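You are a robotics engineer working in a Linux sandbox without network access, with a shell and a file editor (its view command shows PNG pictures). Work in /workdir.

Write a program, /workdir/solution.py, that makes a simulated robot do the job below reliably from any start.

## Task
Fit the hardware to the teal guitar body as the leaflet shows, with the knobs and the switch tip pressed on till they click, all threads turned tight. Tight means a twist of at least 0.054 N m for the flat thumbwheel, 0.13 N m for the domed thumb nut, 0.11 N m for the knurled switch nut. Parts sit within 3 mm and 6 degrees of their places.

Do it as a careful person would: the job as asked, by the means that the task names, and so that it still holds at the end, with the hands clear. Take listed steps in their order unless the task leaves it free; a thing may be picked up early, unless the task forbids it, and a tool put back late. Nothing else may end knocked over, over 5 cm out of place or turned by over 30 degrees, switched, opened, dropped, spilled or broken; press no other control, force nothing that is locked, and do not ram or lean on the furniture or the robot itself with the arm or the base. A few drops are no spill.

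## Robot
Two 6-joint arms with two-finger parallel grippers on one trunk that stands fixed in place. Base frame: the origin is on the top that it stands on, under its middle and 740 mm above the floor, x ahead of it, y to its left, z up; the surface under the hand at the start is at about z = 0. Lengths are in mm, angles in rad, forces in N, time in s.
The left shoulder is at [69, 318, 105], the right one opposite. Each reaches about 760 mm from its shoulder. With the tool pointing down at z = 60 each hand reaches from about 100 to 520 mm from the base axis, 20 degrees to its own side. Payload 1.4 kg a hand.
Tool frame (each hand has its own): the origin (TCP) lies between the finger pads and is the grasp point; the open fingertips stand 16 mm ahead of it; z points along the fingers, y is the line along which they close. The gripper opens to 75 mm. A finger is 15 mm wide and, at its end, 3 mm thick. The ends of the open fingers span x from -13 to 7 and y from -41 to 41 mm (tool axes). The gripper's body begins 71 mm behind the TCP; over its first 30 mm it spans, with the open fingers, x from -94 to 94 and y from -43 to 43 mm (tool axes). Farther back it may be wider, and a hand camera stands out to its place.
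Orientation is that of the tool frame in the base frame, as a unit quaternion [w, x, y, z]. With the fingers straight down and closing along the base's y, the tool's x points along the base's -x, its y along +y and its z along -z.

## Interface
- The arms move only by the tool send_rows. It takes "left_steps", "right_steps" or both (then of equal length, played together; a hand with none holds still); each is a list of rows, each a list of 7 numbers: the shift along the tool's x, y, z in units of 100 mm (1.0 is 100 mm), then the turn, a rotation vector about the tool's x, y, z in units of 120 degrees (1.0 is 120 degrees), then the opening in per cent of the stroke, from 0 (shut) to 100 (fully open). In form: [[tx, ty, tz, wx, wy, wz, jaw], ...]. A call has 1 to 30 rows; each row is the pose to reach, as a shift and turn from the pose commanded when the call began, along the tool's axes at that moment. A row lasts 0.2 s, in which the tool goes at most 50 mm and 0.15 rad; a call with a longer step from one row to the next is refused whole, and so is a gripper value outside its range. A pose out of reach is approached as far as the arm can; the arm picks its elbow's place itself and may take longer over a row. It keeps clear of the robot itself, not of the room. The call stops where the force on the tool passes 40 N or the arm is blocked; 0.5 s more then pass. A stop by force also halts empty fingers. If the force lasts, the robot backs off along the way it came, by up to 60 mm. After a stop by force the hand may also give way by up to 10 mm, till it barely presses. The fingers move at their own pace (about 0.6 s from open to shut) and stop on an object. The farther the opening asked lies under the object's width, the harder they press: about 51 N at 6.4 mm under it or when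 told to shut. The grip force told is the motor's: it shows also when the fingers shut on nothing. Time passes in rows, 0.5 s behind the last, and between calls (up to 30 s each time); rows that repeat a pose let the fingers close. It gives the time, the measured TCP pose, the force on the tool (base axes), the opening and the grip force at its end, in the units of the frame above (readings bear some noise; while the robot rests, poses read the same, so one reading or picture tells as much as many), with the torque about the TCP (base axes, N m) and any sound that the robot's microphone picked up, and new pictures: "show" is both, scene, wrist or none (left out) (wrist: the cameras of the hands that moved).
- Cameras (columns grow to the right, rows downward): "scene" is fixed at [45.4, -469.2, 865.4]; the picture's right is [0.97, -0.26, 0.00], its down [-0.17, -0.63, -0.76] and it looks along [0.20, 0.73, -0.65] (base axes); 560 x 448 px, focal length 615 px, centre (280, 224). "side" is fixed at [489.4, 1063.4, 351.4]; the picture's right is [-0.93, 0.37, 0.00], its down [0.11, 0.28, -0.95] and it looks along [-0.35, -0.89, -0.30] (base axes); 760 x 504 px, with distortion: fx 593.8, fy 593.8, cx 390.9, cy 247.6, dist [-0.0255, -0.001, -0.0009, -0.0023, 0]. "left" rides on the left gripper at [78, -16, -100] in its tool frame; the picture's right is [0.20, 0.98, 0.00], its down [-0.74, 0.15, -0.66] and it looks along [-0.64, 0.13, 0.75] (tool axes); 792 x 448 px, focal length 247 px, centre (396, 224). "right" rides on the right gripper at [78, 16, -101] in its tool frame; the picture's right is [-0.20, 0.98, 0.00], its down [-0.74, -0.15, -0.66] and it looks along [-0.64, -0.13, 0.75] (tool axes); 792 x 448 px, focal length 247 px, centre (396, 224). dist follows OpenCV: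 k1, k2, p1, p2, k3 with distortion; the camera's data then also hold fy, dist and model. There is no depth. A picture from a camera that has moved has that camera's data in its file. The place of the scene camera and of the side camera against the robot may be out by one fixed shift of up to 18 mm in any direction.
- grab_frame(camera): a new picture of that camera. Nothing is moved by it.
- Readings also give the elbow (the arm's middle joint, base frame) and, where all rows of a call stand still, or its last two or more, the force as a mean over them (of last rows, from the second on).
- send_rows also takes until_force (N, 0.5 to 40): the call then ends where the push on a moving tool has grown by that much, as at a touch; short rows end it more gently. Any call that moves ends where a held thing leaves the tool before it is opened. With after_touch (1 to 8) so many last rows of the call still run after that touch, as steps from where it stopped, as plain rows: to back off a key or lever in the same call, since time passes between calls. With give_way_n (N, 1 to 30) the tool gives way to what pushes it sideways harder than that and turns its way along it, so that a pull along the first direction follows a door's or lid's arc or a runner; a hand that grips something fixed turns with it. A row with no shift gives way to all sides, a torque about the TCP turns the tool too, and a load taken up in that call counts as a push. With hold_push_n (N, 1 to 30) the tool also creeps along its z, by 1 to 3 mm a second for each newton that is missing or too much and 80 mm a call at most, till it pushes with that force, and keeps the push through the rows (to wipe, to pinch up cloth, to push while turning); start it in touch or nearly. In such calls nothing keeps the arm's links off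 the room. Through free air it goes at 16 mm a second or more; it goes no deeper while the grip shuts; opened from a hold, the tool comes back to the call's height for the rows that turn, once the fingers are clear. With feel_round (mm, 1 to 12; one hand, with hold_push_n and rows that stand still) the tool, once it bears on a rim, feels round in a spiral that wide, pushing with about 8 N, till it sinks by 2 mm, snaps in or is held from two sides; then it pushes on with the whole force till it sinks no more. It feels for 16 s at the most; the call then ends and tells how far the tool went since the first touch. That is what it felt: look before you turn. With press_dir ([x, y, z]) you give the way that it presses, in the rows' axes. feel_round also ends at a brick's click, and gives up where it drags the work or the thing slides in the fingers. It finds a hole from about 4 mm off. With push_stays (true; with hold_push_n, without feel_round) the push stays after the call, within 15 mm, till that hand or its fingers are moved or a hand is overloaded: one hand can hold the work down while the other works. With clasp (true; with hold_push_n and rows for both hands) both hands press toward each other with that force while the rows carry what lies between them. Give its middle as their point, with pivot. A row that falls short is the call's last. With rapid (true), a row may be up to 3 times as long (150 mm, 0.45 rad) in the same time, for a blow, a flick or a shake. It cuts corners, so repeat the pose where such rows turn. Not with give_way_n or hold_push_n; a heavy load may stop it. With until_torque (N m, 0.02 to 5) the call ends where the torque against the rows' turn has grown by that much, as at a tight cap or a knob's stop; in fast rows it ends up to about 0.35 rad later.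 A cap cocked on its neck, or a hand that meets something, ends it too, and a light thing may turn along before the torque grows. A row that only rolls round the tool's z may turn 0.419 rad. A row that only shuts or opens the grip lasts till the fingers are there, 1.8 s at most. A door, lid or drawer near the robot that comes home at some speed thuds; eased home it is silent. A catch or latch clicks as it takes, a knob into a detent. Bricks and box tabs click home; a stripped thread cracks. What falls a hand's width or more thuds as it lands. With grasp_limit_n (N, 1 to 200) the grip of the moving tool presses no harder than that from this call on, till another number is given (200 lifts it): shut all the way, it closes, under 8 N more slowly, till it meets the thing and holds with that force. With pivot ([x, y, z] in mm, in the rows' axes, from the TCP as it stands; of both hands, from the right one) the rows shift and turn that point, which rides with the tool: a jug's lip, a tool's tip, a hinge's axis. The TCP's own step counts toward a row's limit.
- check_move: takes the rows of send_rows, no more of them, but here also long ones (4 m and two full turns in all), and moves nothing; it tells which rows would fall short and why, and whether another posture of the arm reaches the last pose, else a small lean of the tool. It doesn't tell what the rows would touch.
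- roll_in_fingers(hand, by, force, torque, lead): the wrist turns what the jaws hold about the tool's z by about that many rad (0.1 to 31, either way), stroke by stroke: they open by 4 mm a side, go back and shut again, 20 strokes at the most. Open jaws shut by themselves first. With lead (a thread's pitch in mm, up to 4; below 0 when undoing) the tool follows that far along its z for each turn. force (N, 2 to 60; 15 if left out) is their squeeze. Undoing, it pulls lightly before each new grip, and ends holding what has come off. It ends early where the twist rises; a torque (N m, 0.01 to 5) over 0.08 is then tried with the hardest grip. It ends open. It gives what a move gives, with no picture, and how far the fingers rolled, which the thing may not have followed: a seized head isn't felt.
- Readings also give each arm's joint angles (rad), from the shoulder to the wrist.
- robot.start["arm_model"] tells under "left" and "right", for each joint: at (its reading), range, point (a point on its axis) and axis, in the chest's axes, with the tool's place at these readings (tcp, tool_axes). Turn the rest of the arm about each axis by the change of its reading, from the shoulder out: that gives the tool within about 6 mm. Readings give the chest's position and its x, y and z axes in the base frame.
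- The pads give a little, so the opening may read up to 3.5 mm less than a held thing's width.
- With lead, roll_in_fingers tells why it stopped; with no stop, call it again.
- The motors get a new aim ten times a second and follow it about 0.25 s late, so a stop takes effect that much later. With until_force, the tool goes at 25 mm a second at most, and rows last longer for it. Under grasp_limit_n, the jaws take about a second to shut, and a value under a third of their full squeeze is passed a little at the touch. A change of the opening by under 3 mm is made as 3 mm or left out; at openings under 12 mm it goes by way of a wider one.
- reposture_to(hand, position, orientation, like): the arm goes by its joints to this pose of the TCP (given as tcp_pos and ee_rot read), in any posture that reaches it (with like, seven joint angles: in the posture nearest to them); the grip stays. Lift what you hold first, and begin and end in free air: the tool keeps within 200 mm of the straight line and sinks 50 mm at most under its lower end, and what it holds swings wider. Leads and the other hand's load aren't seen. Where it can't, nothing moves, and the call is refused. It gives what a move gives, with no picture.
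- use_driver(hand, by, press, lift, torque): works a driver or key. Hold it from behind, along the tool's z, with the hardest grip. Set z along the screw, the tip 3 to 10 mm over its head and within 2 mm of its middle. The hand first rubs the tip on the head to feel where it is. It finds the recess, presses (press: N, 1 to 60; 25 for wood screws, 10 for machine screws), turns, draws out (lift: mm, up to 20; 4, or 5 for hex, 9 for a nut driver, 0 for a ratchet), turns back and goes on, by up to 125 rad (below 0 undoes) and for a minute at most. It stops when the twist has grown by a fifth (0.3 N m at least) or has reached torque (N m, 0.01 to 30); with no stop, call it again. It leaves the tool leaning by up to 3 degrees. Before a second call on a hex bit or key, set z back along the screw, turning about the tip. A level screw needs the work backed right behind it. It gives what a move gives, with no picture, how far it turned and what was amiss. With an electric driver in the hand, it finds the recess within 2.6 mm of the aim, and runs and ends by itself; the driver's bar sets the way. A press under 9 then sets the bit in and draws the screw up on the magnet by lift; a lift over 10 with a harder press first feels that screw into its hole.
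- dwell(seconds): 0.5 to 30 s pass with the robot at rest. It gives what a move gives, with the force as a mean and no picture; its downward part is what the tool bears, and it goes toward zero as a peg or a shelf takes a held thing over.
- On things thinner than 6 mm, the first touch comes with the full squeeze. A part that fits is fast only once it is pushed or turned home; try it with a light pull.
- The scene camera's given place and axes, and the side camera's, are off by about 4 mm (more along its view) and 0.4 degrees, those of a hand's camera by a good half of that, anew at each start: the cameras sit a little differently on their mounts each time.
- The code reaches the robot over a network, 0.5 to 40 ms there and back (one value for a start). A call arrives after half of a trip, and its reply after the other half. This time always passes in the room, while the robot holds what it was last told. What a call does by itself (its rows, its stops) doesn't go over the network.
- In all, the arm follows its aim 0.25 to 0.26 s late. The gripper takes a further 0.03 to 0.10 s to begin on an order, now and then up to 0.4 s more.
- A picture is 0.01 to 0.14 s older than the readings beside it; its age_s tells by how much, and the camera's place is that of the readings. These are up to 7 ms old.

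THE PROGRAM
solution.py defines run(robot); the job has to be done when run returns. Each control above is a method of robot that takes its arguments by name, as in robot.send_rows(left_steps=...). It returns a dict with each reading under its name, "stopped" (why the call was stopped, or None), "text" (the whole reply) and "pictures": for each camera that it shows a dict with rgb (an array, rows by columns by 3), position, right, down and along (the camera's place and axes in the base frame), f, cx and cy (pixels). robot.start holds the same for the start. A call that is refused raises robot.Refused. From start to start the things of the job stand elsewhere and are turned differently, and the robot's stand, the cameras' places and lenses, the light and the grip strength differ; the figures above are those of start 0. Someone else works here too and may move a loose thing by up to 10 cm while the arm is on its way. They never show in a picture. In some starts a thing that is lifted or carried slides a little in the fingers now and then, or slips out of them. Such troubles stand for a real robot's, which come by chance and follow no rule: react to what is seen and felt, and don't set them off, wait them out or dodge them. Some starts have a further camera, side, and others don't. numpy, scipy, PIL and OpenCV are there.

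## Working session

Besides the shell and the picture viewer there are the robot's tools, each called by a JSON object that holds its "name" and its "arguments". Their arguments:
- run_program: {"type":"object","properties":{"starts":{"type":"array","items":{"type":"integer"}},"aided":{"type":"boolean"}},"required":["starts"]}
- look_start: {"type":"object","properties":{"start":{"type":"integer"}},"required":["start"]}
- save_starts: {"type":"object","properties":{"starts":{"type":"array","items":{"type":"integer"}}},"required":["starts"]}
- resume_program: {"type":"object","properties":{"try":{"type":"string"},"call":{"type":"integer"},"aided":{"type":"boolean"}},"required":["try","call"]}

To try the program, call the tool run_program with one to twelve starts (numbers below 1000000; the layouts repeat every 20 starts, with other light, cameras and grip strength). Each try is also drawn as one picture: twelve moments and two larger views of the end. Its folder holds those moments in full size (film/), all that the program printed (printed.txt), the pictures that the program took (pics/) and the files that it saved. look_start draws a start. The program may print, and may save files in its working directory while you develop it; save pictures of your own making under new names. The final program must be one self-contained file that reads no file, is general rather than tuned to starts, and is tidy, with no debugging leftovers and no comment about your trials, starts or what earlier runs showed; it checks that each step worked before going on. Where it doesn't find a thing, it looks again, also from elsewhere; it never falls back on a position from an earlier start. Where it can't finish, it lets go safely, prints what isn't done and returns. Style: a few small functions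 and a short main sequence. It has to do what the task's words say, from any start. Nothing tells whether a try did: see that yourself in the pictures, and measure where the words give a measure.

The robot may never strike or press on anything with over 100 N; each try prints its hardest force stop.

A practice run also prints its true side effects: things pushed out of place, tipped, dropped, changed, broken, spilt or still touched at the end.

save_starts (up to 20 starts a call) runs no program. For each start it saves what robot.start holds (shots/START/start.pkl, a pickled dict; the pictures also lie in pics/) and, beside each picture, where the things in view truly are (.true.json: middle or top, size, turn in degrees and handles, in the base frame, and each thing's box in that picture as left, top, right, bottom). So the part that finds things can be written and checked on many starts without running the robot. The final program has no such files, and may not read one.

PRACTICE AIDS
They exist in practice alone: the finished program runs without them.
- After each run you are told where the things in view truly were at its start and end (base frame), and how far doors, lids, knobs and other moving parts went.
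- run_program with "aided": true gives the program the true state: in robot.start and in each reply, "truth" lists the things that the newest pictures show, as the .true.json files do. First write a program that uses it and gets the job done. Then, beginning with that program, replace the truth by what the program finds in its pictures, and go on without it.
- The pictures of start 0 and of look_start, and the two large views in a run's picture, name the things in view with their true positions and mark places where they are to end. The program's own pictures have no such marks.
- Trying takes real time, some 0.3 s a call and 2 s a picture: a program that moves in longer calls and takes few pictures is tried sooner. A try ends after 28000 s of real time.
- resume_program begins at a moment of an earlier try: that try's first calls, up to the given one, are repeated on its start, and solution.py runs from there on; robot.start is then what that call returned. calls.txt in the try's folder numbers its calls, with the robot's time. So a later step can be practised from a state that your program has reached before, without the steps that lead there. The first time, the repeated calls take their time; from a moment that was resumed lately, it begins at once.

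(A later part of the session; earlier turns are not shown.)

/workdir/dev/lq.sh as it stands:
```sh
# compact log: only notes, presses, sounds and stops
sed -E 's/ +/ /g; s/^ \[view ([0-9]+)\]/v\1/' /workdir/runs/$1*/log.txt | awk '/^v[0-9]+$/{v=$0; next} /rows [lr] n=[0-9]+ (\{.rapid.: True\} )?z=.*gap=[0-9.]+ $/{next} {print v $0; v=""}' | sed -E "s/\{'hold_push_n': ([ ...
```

```bash
cd /workdir; cat src/40_arm.py; cat dev/dbg.py
```

```text
# ------------------------------------------------------------------ arms

JOINTS = [0, 1, 3, 4, 5, 6]
STROKE = 75.0
ROW_UNITS = np.r_[[100] * 3, rad([120] * 3)]
TRAVEL_HEIGHT, HOVER = 110.0, 36.0
SWING_RADIUS = 430.0    # within which a hand and its load pass clear of the leaflet
BERTH = 12.0
LEAST_BEND = 0.55       # rad; with a straighter elbow the hand wanders
PARKING = {'left': 40, 'right': 0}
LINK_MASSES = np.array([0, 1.5, 1.0, 0.5, 0.4, 0.8])
# Joint offsets, sag per N m, the hand's seat and the arm's foot, as far as they are likely to be off.
LIKELY_ERRORS = np.r_[rad([2] * 6), rad([0.3] * 6), spread(0.5, 0.5, 0.5, 0.3, 0.3), spread(0.5, 0.5, 0.5, 0.1, 0.1)]


def squared(pose):
    """The pose with exactly square axes."""
    left, _, right = np.linalg.svd(pose[:3, :3])
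    return np.block([[left @ right, pose[:3, 3:]], [pose[3]]])


class Arm:
    """One arm. Its poses are true ones: the errors of its readings are allowed for."""
    clicked = False     # whether the robot has heard a click since the last part was set on its place

    def __init__(self, robot, side):
        self.robot, self.side, self.reply = robot, side, robot.start
        model, chest = robot.start['arm_model'][side], np.array(robot.start['chest position'])
        self.zero, self.limits, self.pivots, self.axes = (np.array(model[key], float)[JOINTS]
                                                          for key in ('at', 'range', 'point', 'axis'))
        self.pivots += chest
        self.limits[2, 0] = LEAST_BEND
        self.flange = shift(*model['tcp'] + chest)
        self.flange[:3, :3] = np.transpose(model['tool_axes'])
        self.flange = squared(self.flange) @ inv(TCP)
        picture = robot.start['pictures'][side]
        camera = shift(*picture['position'])
        camera[:3, :3] = np.c_[picture['right'], picture['down'], picture['along']]
        self.mount = inv(self.reading) @ squared(camera)
        self.errors = np.zeros(len(LIKELY_ERRORS))
        self.opening, self.partner = STROKE, None
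        self.table = 0.0    # the height at which its fingertips meet the bench
        self.load = None    # the part that it holds, in the hand's frame
        self.taken = None   # the pose in which it took that

    joints = property(lambda self: np.array(self.reply[self.side + '_joint angles'])[JOINTS])
    gap = property(lambda self: self.reply[self.side + '_finger_gap'])
    force = property(lambda self: np.array(self.reply[self.side + '_contact_force']))
    reading = property(lambda self: self.chain(self.joints)[0])
    hand = property(lambda self: self.hand_at(self.joints))
    foot = property(lambda self: self.pivots[0, :2])

    def chain(self, joints):
        """The hand's pose, the joints' axes and points on them, as the robot reckons them."""
        pose, axes, pivots = np.eye(4), [], []
        for angle, axis, pivot in zip(joints - self.zero, self.axes, self.pivots):
            axes.append(pose[:3, :3] @ axis)
            pivots.append(apply(pose, pivot))
            step = twist([0, 0, 0, *axis * angle])
            step[:3, 3] = pivot - step[:3, :3] @ pivot
            pose = pose @ step
        return pose @ self.flange, np.array(axes), np.array(pivots)

    def hand_at(self, joints):
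        offsets, sag, seat, foot = self.errors.reshape(4, 6)
        pose, axes, pivots = self.chain(joints)
        centres = (pivots + np.vstack([pivots[1:], apply(pose, [-10, 0, 75])])) / 2
        levers = np.triu(np.ones((6, 6))) * LINK_MASSES
        moments = levers @ centres - levers.sum(1)[:, None] * pivots
        torques = (axes * np.cross(moments, [0, 0, -9.81e-3])).sum(1)
        pose = self.chain(joints + offsets + sag * torques)[0] @ twist(seat)
        return shift(*self.foot) @ twist(foot) @ shift(*-self.foot) @ pose

    def joints_for(self, goal, margin=0.0):
        """Joint readings that put the hand at a pose, or None if it is out of reach."""
        if norm(goal[:2, 3] - self.foot) > 680:
            return None
        out = bearing(goal[:2, 3] - self.foot)
        roll = (bearing(goal[:3, 0]) - out + 180) % 360 - 180
        joints = np.array([rad(out) * self.axes[0, 2], 0.5, 1.4, 1.2, 1.57, rad(roll) * np.sign(self.axes[5, 2])])
        for _ in range(25):
            pose, (_, axes, pivots) = self.hand_at(joints), self.chain(joints)
            error = np.r_[goal[:3, 3] - pose[:3, 3], 200 * untwist(goal @ inv(pose))[3:]]
            if norm(error) < 0.05:
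                inside = (joints > self.limits[:, 0] + margin) & (joints < self.limits[:, 1] - margin)
                return joints if inside.all() else None
            slopes = np.c_[np.cross(axes, pose[:3, 3] - pivots), 200 * axes].T
            step = np.linalg.solve(slopes.T @ slopes + 10 * np.eye(6), slopes.T @ error)
            joints = joints + step / max(1, abs(step).max() / 0.4)
        return None

    def underside(self, goal, opening):
        """Points on the hand at a pose, and under its wrist."""
        wrist = [disc(35, z - 42, x, y)[::5] for x, y, z in self.chain(self.solve(goal))[2][3:]]
        return np.vstack([apply(goal, hand_points(opening)), *wrist])

    def to_robot(self, pose):
        """The way from a pose to the nearest thing of the robot's that stands on the bench."""
        return min((foot - pose[:2, 3] for foot in (self.foot, self.partner.foot, np.zeros(2))), key=norm)

    def rows(self, start, poses):
        moves = [np.zeros(6)]
        for pose in poses:
            move = untwist(inv(start @ TCP) @ pose @ TCP)
            if norm(move[3:] - moves[-1][3:]) > np.pi:
                move[3:] *= 1 - 2 * np.pi / norm(move[3:])
            moves.append(move)
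        return [[*map(float, move / ROW_UNITS), self.opening / STROKE * 100] for move in moves[1:]]

    def play(self, waypoints, step=47, **options):
        """Command straight lines through poses, given as the robot reckons them, in rows no longer than step.
        The arm keeps its present lag."""
        poses = [self.reading]
        for waypoint in waypoints:
            poses += line(poses[-1], waypoint, step, 0.42 if options.get('rapid') else 0.14)
        for first in range(0, len(poses) - 1, 30):
            rows = self.rows(poses[first], poses[first + 1:first + 31])
            try:
                self.reply = self.robot.send_rows(**{self.side + '_steps': rows}, **options)
            except self.robot.Refused as refusal:
                raise Trouble(f'a move was refused: {refusal}')
            Arm.clicked |= any(sound in self.reply['text'] for sound in ('snap', 'click'))
            if self.reply['stopped'] and 'until_torque' in options and 'torque' in self.reply['stopped']:
                return
            if self.reply['stopped']:
                raise Trouble(f"the {self.side} hand {self.reply['stopped']}")
            if 'would meet' in self.reply['text'] and norm((self.reading - poses[:first + 31][-1])[:3, 3]) > 12:
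                raise Cramped(f'the robot is in the way of its {self.side} hand')

    def solve(self, goal):
        joints = self.joints_for(goal, -0.2)
        if joints is None:
            raise Trouble('a pose is out of reach')
        return joints

    def reckoned(self, goal):
        return self.chain(self.solve(goal))[0]

    def move(self, *goals, step=30, **options):
        """Go through poses in straight lines."""
        self.play([self.reckoned(goal) for goal in goals], step, **options)

    def slant(self, goal):
        """A small turn of every joint that raises the hand 9 mm over a pose, and tilts it as little as that allows."""
        joints = self.solve(goal)
        pose, axes, pivots = self.chain(joints)
        tilts = np.array(list(itertools.product(span(4), repeat=3)))
        slopes = np.c_[np.cross(axes, pose[:3, 3] - pivots), axes].T
        turns = np.linalg.solve(slopes, np.c_[np.zeros_like(tilts) + [0, 0, 9], rad(tilts)].T).T
        beyond = np.maximum(self.limits[:, 0] - joints - 3 * turns, joints + 3 * turns - self.limits[:, 1]).max(1)
        least = np.minimum(np.degrees(abs(turns)).min(1), 0.8)
        return turns[np.argmax(least - norm(tilts, axis=1) / 20 - 9 * np.maximum(beyond + 0.02, 0))]

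    def steer(self, aim, sight):
        """Come down on a pose from above. Every joint keeps turning one way, so that its friction stays the same,
        and the aim is corrected by sight on the way."""
        slant = self.slant(aim())
        self.swing(self.solve(aim()) + 3 * slant)
        for share, rows in ((2, 2), (1, 4), (0.35, 4), (0, 3)):
            route = np.linspace(self.joints, self.solve(aim()) + share * slant, rows + 1)
            self.play([self.chain(joints)[0] for joints in route[1:]])
            if 0 < share < 2:
                sight()
        log('    off', show(inv(aim()) @ self.hand))

    def berth(self, goal):
        """How far the hand stays from meeting the robot itself if it comes down on a pose: BERTH at most,
        and minus infinity if it cannot get there."""
        way, stages = self.to_robot(goal) / norm(self.to_robot(goal)), []
        for nearer, height in ((0, HOVER), (0, 6), (0, 0), (BERTH / 3, 0), (BERTH / 1.5, 0), (BERTH, 0)):
            pose = shift(*nearer * way) @ (poised(goal, height) if height else goal)
            stages.append(self.joints_for(pose, 0 if nearer else 0.04))
            if stages[-1] is None:
                return -np.inf
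        if not self.partner.load:
            self.partner.park()
        try:
            route = [*np.linspace(self.over(self.hand), self.over(goal), 6), *stages]
            rows = self.rows(self.reading, [self.chain(joints)[0] for joints in route])
            text = self.robot.check_move(**{self.side + '_steps': rows})['text']
        except (Trouble, self.robot.Refused):
            return -np.inf
        short = re.search(r'short: row (\d+)', text)
        if not short or 'the other arm' in text and self.partner.load:
            return BERTH
        return {10: 0, 11: BERTH / 3, 12: BERTH / 1.5}.get(int(short[1]), -np.inf)

    def set_fingers(self, opening):
        self.opening = opening
        self.play([self.reading])

    def get_ready(self, opening):
        self.rise()
        self.set_fingers(opening)

    def bearing_down(self, force):
        return dict(hold_push_n=force, press_dir=(-(self.hand @ TCP)[2, :3]).tolist())

    def press(self, force, rows):
        """Sink till the hand bears down with a force."""
        self.play([self.reading] * rows, **self.bearing_down(force))

    def swing(self, joints):
        """Go by the joints, without dipping on the way."""
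        start, poses = self.joints, [self.reading]
        low, high = self.chain(start)[0], self.chain(joints)[0]
        route = []
        for share in np.linspace(0, 1, 121)[1:]:
            between = start + share * (joints - start)
            pose = self.chain(between)[0]
            dip = low[2, 3] + share * (high[2, 3] - low[2, 3]) - pose[2, 3]
            between[1] -= max(dip, 0) / max(norm(pose[:2, 3] - self.foot), 150)
            route.append(self.chain(between)[0])
        for pose, following in zip(route, route[1:]):
            if len(line(poses[-1], following, 24 if self.load else 45, 0.138)) > 1:
                poses.append(pose)
        self.play(poses[1:] + [high])

    def lift(self, height):
        """Draw the hand back along its fingers, as far as the robot itself leaves room."""
        with contextlib.suppress(Cramped):
            self.swing(self.aloft(self.hand @ shift(z=height)))

    def rise(self):
        """Go up to the height for travelling; and away from the robot itself, if that is in the way."""
        with contextlib.suppress(Trouble):
            if self.hand[2, 3] < HOVER - 10:
                self.lift(HOVER - self.hand[2, 3])
        try:
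            if self.hand[2, 3] < TRAVEL_HEIGHT - 10:
                self.swing(self.over(self.hand))
        except Cramped:
            way = self.to_robot(self.hand)
            self.swing(self.over(shift(*-100 * way / norm(way)) @ self.hand))

    def park(self):
        """Leave the middle of the bench to the other arm."""
        if (PARKING[self.side] - bearing(self.hand[:2, 3] - self.foot)) * np.sign(self.foot[1]) > 10:
            self.cross(self.aloft(shift(*self.foot, TRAVEL_HEIGHT) @ turn(PARKING[self.side]) @ shift(280)))

    def travel(self, joints):
        """Go through free air, with the other arm out of the way."""
        self.partner.park()
        self.cross(joints)

    def cross(self, joints):
        """Rise and swing across the bench, drawn in if it is a long way round."""
        self.rise()
        if abs(joints[0] - self.joints[0]) > 0.15:
            for pose in (self.hand, self.hand_at(joints)):
                out = pose[:2, 3] - self.foot
                if norm(out) > SWING_RADIUS + 35:
                    self.swing(self.aloft(shift(*out * (SWING_RADIUS / norm(out) - 1)) @ pose))
        self.swing(joints)

    def over(self, goal):
        """Joints for travelling over a pose, or beside it if it is close to the arm's foot."""
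        out = goal[:2, 3] - self.foot
        return self.aloft(shift(*out * max(0, 200 / norm(out) - 1), TRAVEL_HEIGHT - goal[2, 3]) @ goal)

    def go_over(self, goal):
        self.travel(self.over(goal))

    def aloft(self, goal):
        """Joints that hold the hand at a pose, leaning and rolling as much as that takes."""
        for pose, lean in itertools.product((goal, upright(goal)), [*range(0, 60, 4), *range(-4, -30, -4)]):
            joints = self.joints_for(pointed(pose, goal[:2, 3] - self.foot, lean), np.r_[[0.04] * 5, -2])
            if joints is not None:
                return np.clip(joints, self.limits[:, 0] + 0.04, self.limits[:, 1] - 0.04)
        raise Trouble('a pose is out of reach')

    def look(self):
        return View(self.robot.grab_frame(camera=self.side)['pictures'][self.side], self)
# ---- debug harness
import pickle, time, traceback, os, glob
np.set_printoptions(precision=2, suppress=True, linewidth=200)
_log = open('log.txt', 'w', buffering=1)
_n = [0]
def log(*a): print(*a, file=_log)
_view_init = View.__init__
def _vi(self, picture, arm):
    _view_init(self, picture, arm); _n[0] += 1; self.n = _n[0]
    cv2.imwrite(f'v{self.n:03d}.png', picture['rgb'][:, :, ::-1], [cv2.IMWRITE_PNG_COMPRESSION, 1])
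    pickle.dump(dict(side=arm.side, joints=arm.joints, gap=arm.gap, hand=arm.hand, mount=arm.mount.copy(), truth=_truth[0], call=_calls[0], load=arm.load and (arm.load.kind.name, arm.load.pose.copy()), opening=arm.opening), open(f'v{self.n:03d}.pkl', 'wb'))
    log(f'  [view {self.n}]')
View.__init__ = _vi
_calls = [0]; _truth = [None]; _cpu = [time.process_time()]
class Spy:
    def __init__(s, robot): s._r = robot; s.start = robot.start; s.Refused = robot.Refused
    def __getattr__(s, name):
        f = getattr(s._r, name)
        def call(**k):
            cpu = time.process_time() - _cpu[0]; r = f(**k); _calls[0] += 1; _cpu[0] = time.process_time(); _truth[0] = r.get('truth')
            if cpu > 0.7: log('  cpu %.1f' % cpu)
            if name not in ('grab_frame', 'check_move'):
                side = k.get('hand') or ('left' if 'left_steps' in k else 'right' if 'right_steps' in k else 'left')
                opts = {a: b for a, b in k.items() if not a.endswith('_steps') and a not in ('press_dir', 'hand')}
                known = ('time_s', 'left_', 'right_', 'chest', 'left joints', 'right joints', 'truth')
                extra = ' | '.join(l for l in r['text'].split('\n') if l and not l.startswith(known) and not l.startswith('stops so far'))
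                log(f"  #{_calls[0]} t={r['time_s']} {name.replace('send_rows', 'rows')} {side[0]} n={len(k.get(side + '_steps', []))} {opts or ''} z={r[side + '_tcp_pos'][2]} Fz={r[side + '_contact_force'][2]} gap={r[side + '_finger_gap']} {extra.replace('; the commanded pose is now the measured one', '')}")
            return r
        return call
def show(T): return untwist(T) * [1, 1, 1, 57.296, 57.296, 57.296]
def checkpoint(bench, step):
    P = lambda parts: [(p.kind.name, p.pose, p.score) for p in parts]
    arms = [{k: v for k, v in a.__dict__.items() if k not in ('robot', 'partner', 'reply')} | {'load': a.load and P([a.load])} for a in bench.arms]
    pickle.dump(dict(body=bench.body, leaflet=bench.leaflet, loose=P(bench.loose), fitted=P(bench.fitted), ground=bench.ground, extra=(LEAFLET.index(step),), arms=arms), open(f'ck{_calls[0]:04d}.pkl', 'wb'))
    if step is LEAFLET[0] and not any(a.load for a in bench.arms):
        for p in bench.loose: log(p.kind.name, show(p.pose), p.score)
    log('CHECKPOINT', _calls[0], LEAFLET.index(step), step.kind.name, 'held' if any(a.load for a in bench.arms) else '')
def restore(robot, name, call):
    d = glob.glob(f'/workdir/runs/{name}*')[0]; s = pickle.load(open(f'{d}/ck{call:04d}.pkl', 'rb')); KN = {k.name: k for k in KINDS}
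    for f in ('start.pkl', 'cal.pkl'): open(f, 'wb').write(open(f'{d}/{f}', 'rb').read())
    P = lambda parts: [Part(KN[n], p, sc) for n, p, sc in parts]
    arms = []
    for state in s['arms']:
        a = Arm.__new__(Arm); a.__dict__.update(dict(table=0.0, load=None) | {k: v for k, v in state.items() if k not in ('berth', 'clicked')}); a.robot, a.reply = robot, robot.start; arms.append(a)
        a.load = a.load and P(a.load)[0]
    arms[0].partner, arms[1].partner = arms[::-1]; _calls[0] = call
    return Bench(arms, s['body'], s.get('leaflet', s['body'] @ shift(168, 335, -BODY_HEIGHT)), P(s['loose']), P(s['fitted']), s.get('ground', [p[1][:2, 3] for p in s['loose']])), s['extra'][0]
def calibrated(bench):
    robot = bench.arms[0].robot; log('body', show(bench.body))
    pickle.dump({k: v for k, v in robot.start.items() if k != 'pictures'} | {'pictures': {s: robot.start['pictures'][s] for s in ('left', 'right')}}, open('start.pkl', 'wb'))
    pickle.dump((bench.body, [(a.errors, a.mount) for a in bench.arms], _n[0]), open('cal.pkl', 'wb'))
```

```bash
cd /workdir/dev; sed -n 975,1012p ../runs/054_start405/log.txt | cut -c1-300; sed -n 660,675p ../runs/054_start405/calls.txt | cut -c1-400; cat vw.py
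```

```text
    body [343.93  26.07  42.45  -0.35   0.23   1.41] edges 407 sup 0.84
    held [-0.81 -0.02 -1.11] [  -0.68   -0.05   -1.14  -18.5     0.04 -178.79] like 0.90 sup 1.00
  #660 t=804.9 rows r n=3  z=73.6 Fz=-0.3 gap=18.6 
    off [ 1.24 -0.21  0.38  0.29 -0.16  0.22]
  #661 t=806.2 rows r n=4 {'hold_push_n': 4} z=69.6 Fz=2.2 gap=18.6 
  [view 156]
    body [344.14  25.93  42.26  -0.35   0.27   1.3 ] edges 421 sup 0.86
    AT [0. 0.] [-0.24  0.58 10.77]
  #663 t=809.9 rows r n=15 {'hold_push_n': 3} z=68.6 Fz=6.3 gap=18.3 
  [view 157]
    body [346.43  26.99  41.92  -0.21  -0.09   1.19] edges 316 sup 0.94
  #665 t=811.4 rows r n=4  z=69.2 Fz=-4.3 gap=18.3 
  [view 158]
    body [345.61  26.83  42.18  -0.23  -0.03   1.34] edges 316 sup 0.95
    pull [-0.05  0.13 10.25] [-0.09  0.16 10.3 ]
  #667 t=812.4 rows r n=1  z=68.9 Fz=-0.8 gap=30.4 
  #668 t=815.6 rows r n=12 {'rapid': True} z=67.0 Fz=2.5 gap=30.4 
  [view 159]
    body [343.06  26.4   42.93  -0.47   0.14   1.91] edges 224 sup 0.82
    off [-0.26 -1.71  2.35]
  #670 t=816.7 rows r n=2  z=63.6 Fz=-0.7 gap=30.4 
    off [-0.85  1.1  -1.2 ]
  #671 t=817.4 rows r n=1  z=77.1 Fz=2.4 gap=61.2 stopped in row 1 (right hand): the force on the tool passed its limit at 46 N (the readings are from after the stop)
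  #672 t=818.3 rows r n=1  z=75.6 Fz=-0.4 gap=28.1 
  #673 t=819.1 rows r n=1  z=99.4 Fz=-1.5 gap=28.1 
TROUBLE the right hand stopped in row 1 (right hand): the force on the tool passed its limit at 46 N (the readings are from after the stop); the commanded pose is now the measured one
    arm right 12.0
  #674 t=820.3 rows r n=1  z=129.5 Fz=-1.4 gap=28.1 
  #675 t=821.2 rows r n=2  z=120.9 Fz=-0.1 gap=28.1 
  [view 160]
    body [339.6   25.83  43.89   0.1   -0.08   2.11] edges 36 sup 0.10
    BODY [262.6   23.47  43.55  -0.11   0.49 -11.64] edges 189 sup 0.64
    sits [[ 0.49  0.58  0.77  0.76]
 [ 3.18  6.84 10.95 11.24]]
  #677 t=823.8 rows r n=8  z=124.7 Fz=-2.4 gap=28.1 
  [view 161]
    body [263.03  22.48  43.42  -0.24  -0.05 -11.71] edges 368 sup 0.85
    sits [[ 0.61  0.96  0.96  0.96]
660 804.9 s send_rows
661 806.2 s send_rows
662 806.3 s grab_frame
663 809.9 s send_rows
664 810.0 s grab_frame
665 811.4 s send_rows
666 811.4 s grab_frame
667 812.4 s send_rows
668 815.6 s send_rows
669 815.6 s grab_frame
670 816.7 s send_rows
671 817.4 s send_rows
672 818.3 s send_rows
673 819.1 s send_rows
674 820.3 s send_rows
675 821.2 s send_rows
from rep import *
# usage: vw.py run k1 k2 ... : crops round the fingertips
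R=Run(sys.argv[1]);ims=[];ks=[int(k) for k in sys.argv[2:]]
for k in ks:
    v=R.view(k);im=canvas(v,2,.75);u=v.project(inv(v.arm.mount),[0,0,0])*2
    ims.append(cv2.getRectSubPix(im,(300,260),(float(u[0]),float(u[1])+20)))
sheet(ims,min(5,len(ks)),'../view/a.jpg',[str(k) for k in ks])
```

```bash
cd /workdir/runs/054_start405; python3 -c "
import cv2,numpy as np
a=[cv2.imread(f'v{k}.png') for k in (158,159,160,161)]
cv2.imwrite('/workdir/view/a.jpg',np.vstack([np.hstack(a[:2]),np.hstack(a[2:])]))
"
```

```text
(no output)
```

View /workdir/view/a.jpg

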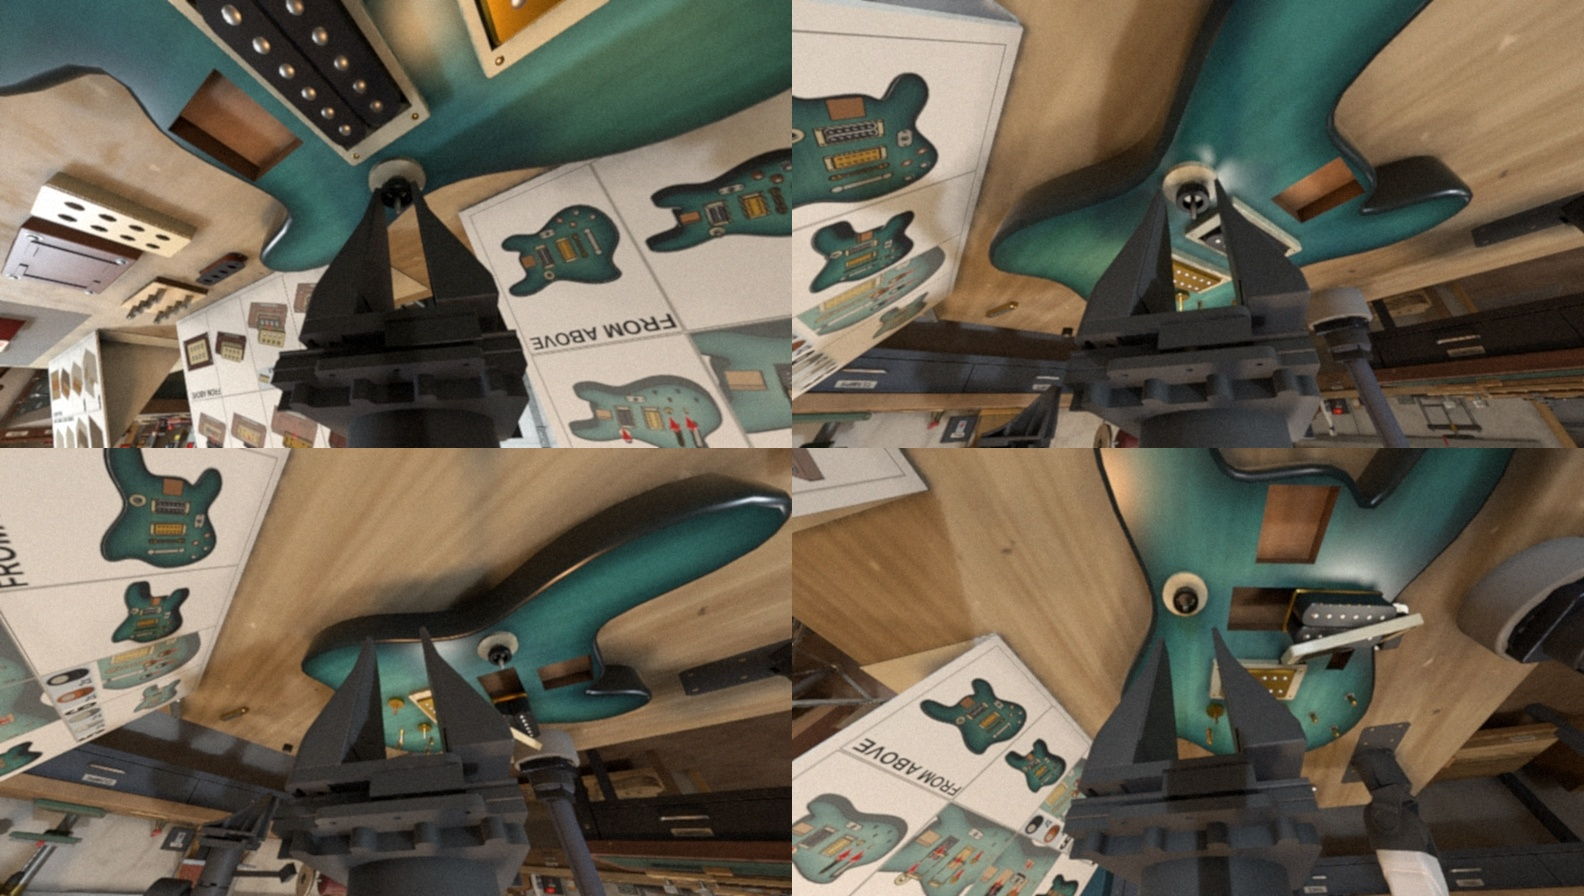

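```bash
cd /workdir/dev; for s in 407 416 412 419; do echo "== $s"; bash sm.sh 054_start$s | cut -c1-900; done
```

```text
== 407

43:69 0 jack plate r0 . . AT(0.3 0.0 -7.9) sits 0.96@-11.4 
76:128 1 gold pickup r0 . . AT(0.2 -0.6 -7.7) sits 0.93@-13.5 
107:186 2 black pickup r0 . AT(0.2 -0.5 -7.5) sits 0.86@-10.8 
132:220 3 washer r0 . . AT(-0.4 0.4 2.3) sits 0.84@2.2 
164:276 4 thumbwheel r0 . . AT(0.1 0.5 21.1) tight@1086 sits 0.69@3.0 
223:367 5 thumbwheel r0 . . AT(0.3 -0.4 16.4) tight@1088 sits 0.76@2.8 
282:457 6 ring r0 . . AT(-0.8 -0.6 1.9) sits 0.96@1.0 
310:512 7 ring r0 . . AT(-0.2 0.1 3.6) sits 0.96@0.8 
340:568 8 switch nut r0 . . AT(-0.3 -0.1 9.7) pull(10.09>10.14) tight@2076 sits 0.90@5.2 
423:687 9 tailpiece r0 . . AT(0.4 -0.0 14.4) sits 0.83@3.3 
454:745 10 bridge r0 . . AT(-0.9 0.3 16.3) sits 0.82@7.8 
484:801 11 switch tip r0 . AT(0.1 0.3 21.8) snap sits 0.92@18.0 
513:834 12 domed nut r0 . . AT(0.2 0.5 20.5) pull(19.98>20.06) tight@2054 sits 0.74@14.6 
598:959 13 domed nut r12.0 . . AT(0.2 0.0 20.2) pull(19.89>19.91) tight@2064 sits 0.83@15.5 
677:1074 14 orange knob l0 . AT(-0.3 -0.2 5.4) snap sits 0.97@1.4 
706:1108 15 orange knob l0 . AT(0.6 -0.4 4.3) sits 0.95@2.6 [741 the orange knob is not home] l0 sits 0.97@2.9 snap sits 0.97@1.7 
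763:1169 16 black knob l0 . AT(0.3 -0.3 5.0) snap sits 0.88@1.5 
798:1207 17 black knob l0 . AT(0.3 -0.1 7.2) sits 0.86@0.8 [835 the black knob is not home] l0 sits 0.90@1.1 snap sits 0.91@2.2
== 416

41:70 0 jack plate l0 . AT(-1.4 0.0 0.6) AT(0.6 -0.2 1.1) AT(0.1 -0.1 -8.1) sits 0.97@-12.0 
81:120 1 gold pickup l0 moved10,16 AT(0.1 -0.3 -0.6) AT(0.3 0.8 -0.8) AT(0.1 -0.7 -0.6) AT(-1.4 -1.0 -0.7) AT(-1.4 0.8 -0.9) AT(2.1 -0.4 -0.7) AT(0.1 0.9 -0.8) AT(-0.3 -0.9 -0.8) AT(1.5 0.2 -0.9) AT(0.4 -2.2 0.8) AT(1.1 0.7 -1.1) AT(-0.9 3.3 0.5) [190 the gold pickup does not go on] l0 . AT(0.2 -0.4 -6.7) sits 0.96@-12.2 
217:291 2 black pickup l0 . AT(-0.0 0.4 -7.9) sits 0.87@-13.1 
242:324 3 washer r0 . . AT(0.1 0.7 5.6) sits 0.86@0.9 
273:379 4 thumbwheel l0 . AT(0.5 -0.5 17.5) tight@1081 sits 0.76@2.4 
328:447 5 thumbwheel l0 . AT(0.6 -0.6 14.1) tight@1087 sits 0.77@2.4 
381:514 6 ring l0 . AT(-0.6 -0.7 3.7) sits 0.94@0.6 
405:544 7 ring l0 . AT(-0.1 1.0 1.2) sits 0.95@1.1 
427:573 8 switch nut r12.0 . . AT(0.1 0.9 9.9) pull(9.47>9.45) tight@2054 sits 0.86@5.0 
504:686 9 tailpiece l0 . . AT(-0.2 -0.1 14.5) sits 0.86@1.5 
535:743 10 bridge l0 . AT(0.2 0.4 15.8) sits 0.82@7.9 
559:773 11 switch tip r0 . [572 the switch tip slid in the fingers] r0 . AT(-0.0 0.1 23.9) snap sits 0.76@17.0 
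603:838 12 domed nut l0 . AT(0.0 -0.1 21.1) pull(20.32>20.35) tight@2055 sits 0.82@15.4 
679:933 13 domed nut l0 . AT(-0.1 0.1 21.0) pull(20.52>20.67) tight@2057 sits 0.81@15.4 
755:1027 14 orange knob l0 . AT(-0.9 -0.4 3.4) snap sits 0.98@1.3 
788:1062 15 orange knob l0 . AT(0.2 -0.7 5.2) snap sits 0.98@1.5 
819:1096 16 black knob l0 . AT(-0.2 -1.3 13.4) AT(0.6 -0.6 13.5) AT(0.3 -0.9 13.3) AT(0.2 0.9 13.4) AT(-1.5 -0.4 4.3) snap sits 0.92@1.1 
886:1168 17 black knob l0 . AT(0.9 0.7 12.8) AT(0.6 -0.2 13.0) AT(1.2 0.0 12.8) AT(-0.5 0.1 6.7) snap sits 0.92@1.2
== 412

41:71 0 jack plate r0 . . AT(0.3 -0.7 -0.2) AT(0.8 -0.9 -0.1) AT(-0.4 0.2 -8.6) sits 0.97@-11.5 
87:148 1 gold pickup r0 v55 dropped [(0, 222.0, 75.0, 2.0, 0.9), (0, 223.0, 74.0, 2.0, 0.9), (0, 221.0, 74.0, 2.0, 0.9), (18 [90 the gold pickup is no longer where it was] r0 . AT(1.3 -0.5 -7.5) sits 0.95@-12.7 
116:203 2 black pickup r0 . AT(1.0 0.1 -8.1) sits 0.88@-12.5 
141:236 3 washer r0 . . AT(0.4 0.5 3.7) sits 0.83@-0.2 
172:292 4 thumbwheel r0 . . AT(0.1 0.2 16.8) tight@1090 sits 0.69@2.7 
233:384 5 thumbwheel r0 . AT(0.7 0.4 22.8) AT(1.1 1.5 23.3) AT(0.5 0.3 22.8) AT(0.2 -0.2 17.1) tight@1085 sits 0.72@2.5 
310:482 6 ring r0 . . AT(-0.2 -0.4 1.6) sits 0.96@0.7 
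338:540 7 ring r0 . . AT(0.7 -0.3 2.7) sits 0.96@0.5 
368:597 8 switch nut r0 . AT(0.2 0.1 9.5) pull(8.98>8.96) tight@2049 sits 0.89@5.2 
442:691 9 tailpiece r0 . . AT(0.9 0.7 15.1) sits 0.86@1.2 
473:748 10 bridge r0 . . [489 the right hand stopped in row 4 (right hand): the held thing] v181 dropped [(0, 150.0, 19.0, 4.0, 0.96), (0, 149.0, 17.0, 4.0, 0.96), (0, 150.0, 18.0, 3.0, 0.95), r0 . AT(-0.7 0.9 16.9) sits 0.80@8.0 
515:831 11 switch tip r0 . AT(-0.1 0.0 24.1) snap sits 0.75@16.2 
548:866 12 domed nut l0 . . AT(0.4 0.2 20.4) pull(19.67>19.64) tight@2075 sits 0.89@15.8 
633:1023 13 domed nut r0 . . AT(0.6 0.0 20.3) pull(19.72>19.74) tight@2075 sits 0.87@15.0 
715:1144 14 orange knob l0 . AT(0.7 -1.2 12.5) AT(-0.1 -1.3 12.5) AT(1.4 -0.7 12.4) AT(0.3 -0.2 7.7) snap sits 0.97@1.1 
768:1205 15 orange knob l0 . AT(-0.2 -0.3 4.8) snap sits 0.97@1.2 
799:1239 16 black knob l0 . AT(0.1 -0.4 6.0) snap sits 0.93@1.3 
828:1273 17 black knob l0 . AT(2.1 -0.3 12.5) AT(0.8 0.5 5.0) snap sits 0.92@1.8
== 419

42:71 0 jack plate l0 . AT(0.1 0.2 -7.7) sits 0.97@-12.5 
68:103 1 gold pickup l0 . AT(-0.1 0.1 -6.0) sits 0.96@-12.2 
93:136 2 black pickup l0 . AT(-0.5 0.1 -8.4) sits 0.85@-13.7 
118:169 3 washer l0 . AT(-0.2 0.3 4.5) sits 0.89@4.6 sits 0.86@1.1 
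145:202 4 thumbwheel l0 . AT(-0.6 0.8 14.3) tight@1084 sits 0.76@2.1 
197:264 5 thumbwheel l0 . AT(0.3 0.3 18.5) tight@1084 sits 0.77@2.1 
253:333 6 ring l0 . AT(-0.6 0.6 3.7) sits 0.93@0.9 
277:363 7 ring l0 . AT(-0.9 -0.4 3.0) sits 0.95@1.2 
301:394 8 switch nut l12.0 . AT(0.1 0.0 10.8) pull(10.75>10.98) tight@2065 sits 0.86@5.0 
378:488 9 tailpiece l0 . . AT(0.2 0.2 13.7) sits 0.86@0.7 
408:586 10 bridge l0 . AT(-0.7 0.5 15.5) sits 0.83@7.9 
432:616 11 switch tip l0 . AT(-0.3 0.4 23.6) snap sits 0.94@17.8 
463:650 12 domed nut l0 . AT(0.7 0.2 21.0) pull(20.17>20.24) tight@2071 sits 0.79@15.4 
537:742 13 domed nut l0 . [548 the domed nut slid in the fingers] l0 . AT(0.1 -0.1 21.0) pull(20.17>20.19) tight@2066 sits 0.80@15.8 
626:862 14 orange knob l0 . AT(0.9 -0.8 12.9) AT(0.9 -0.5 12.8) AT(-0.2 -0.1 4.6) snap sits 0.97@2.5 
675:915 15 orange knob l0 . AT(0.1 0.1 4.8) snap sits 0.97@2.3 
708:950 16 black knob l0 . AT(0.6 0.3 13.1) AT(-0.4 0.0 5.5) snap sits 0.95@1.5 
747:993 17 black knob l0 . AT(-0.4 -0.2 4.8) snap sits 0.51@0.7 sits 0.89@2.6
```

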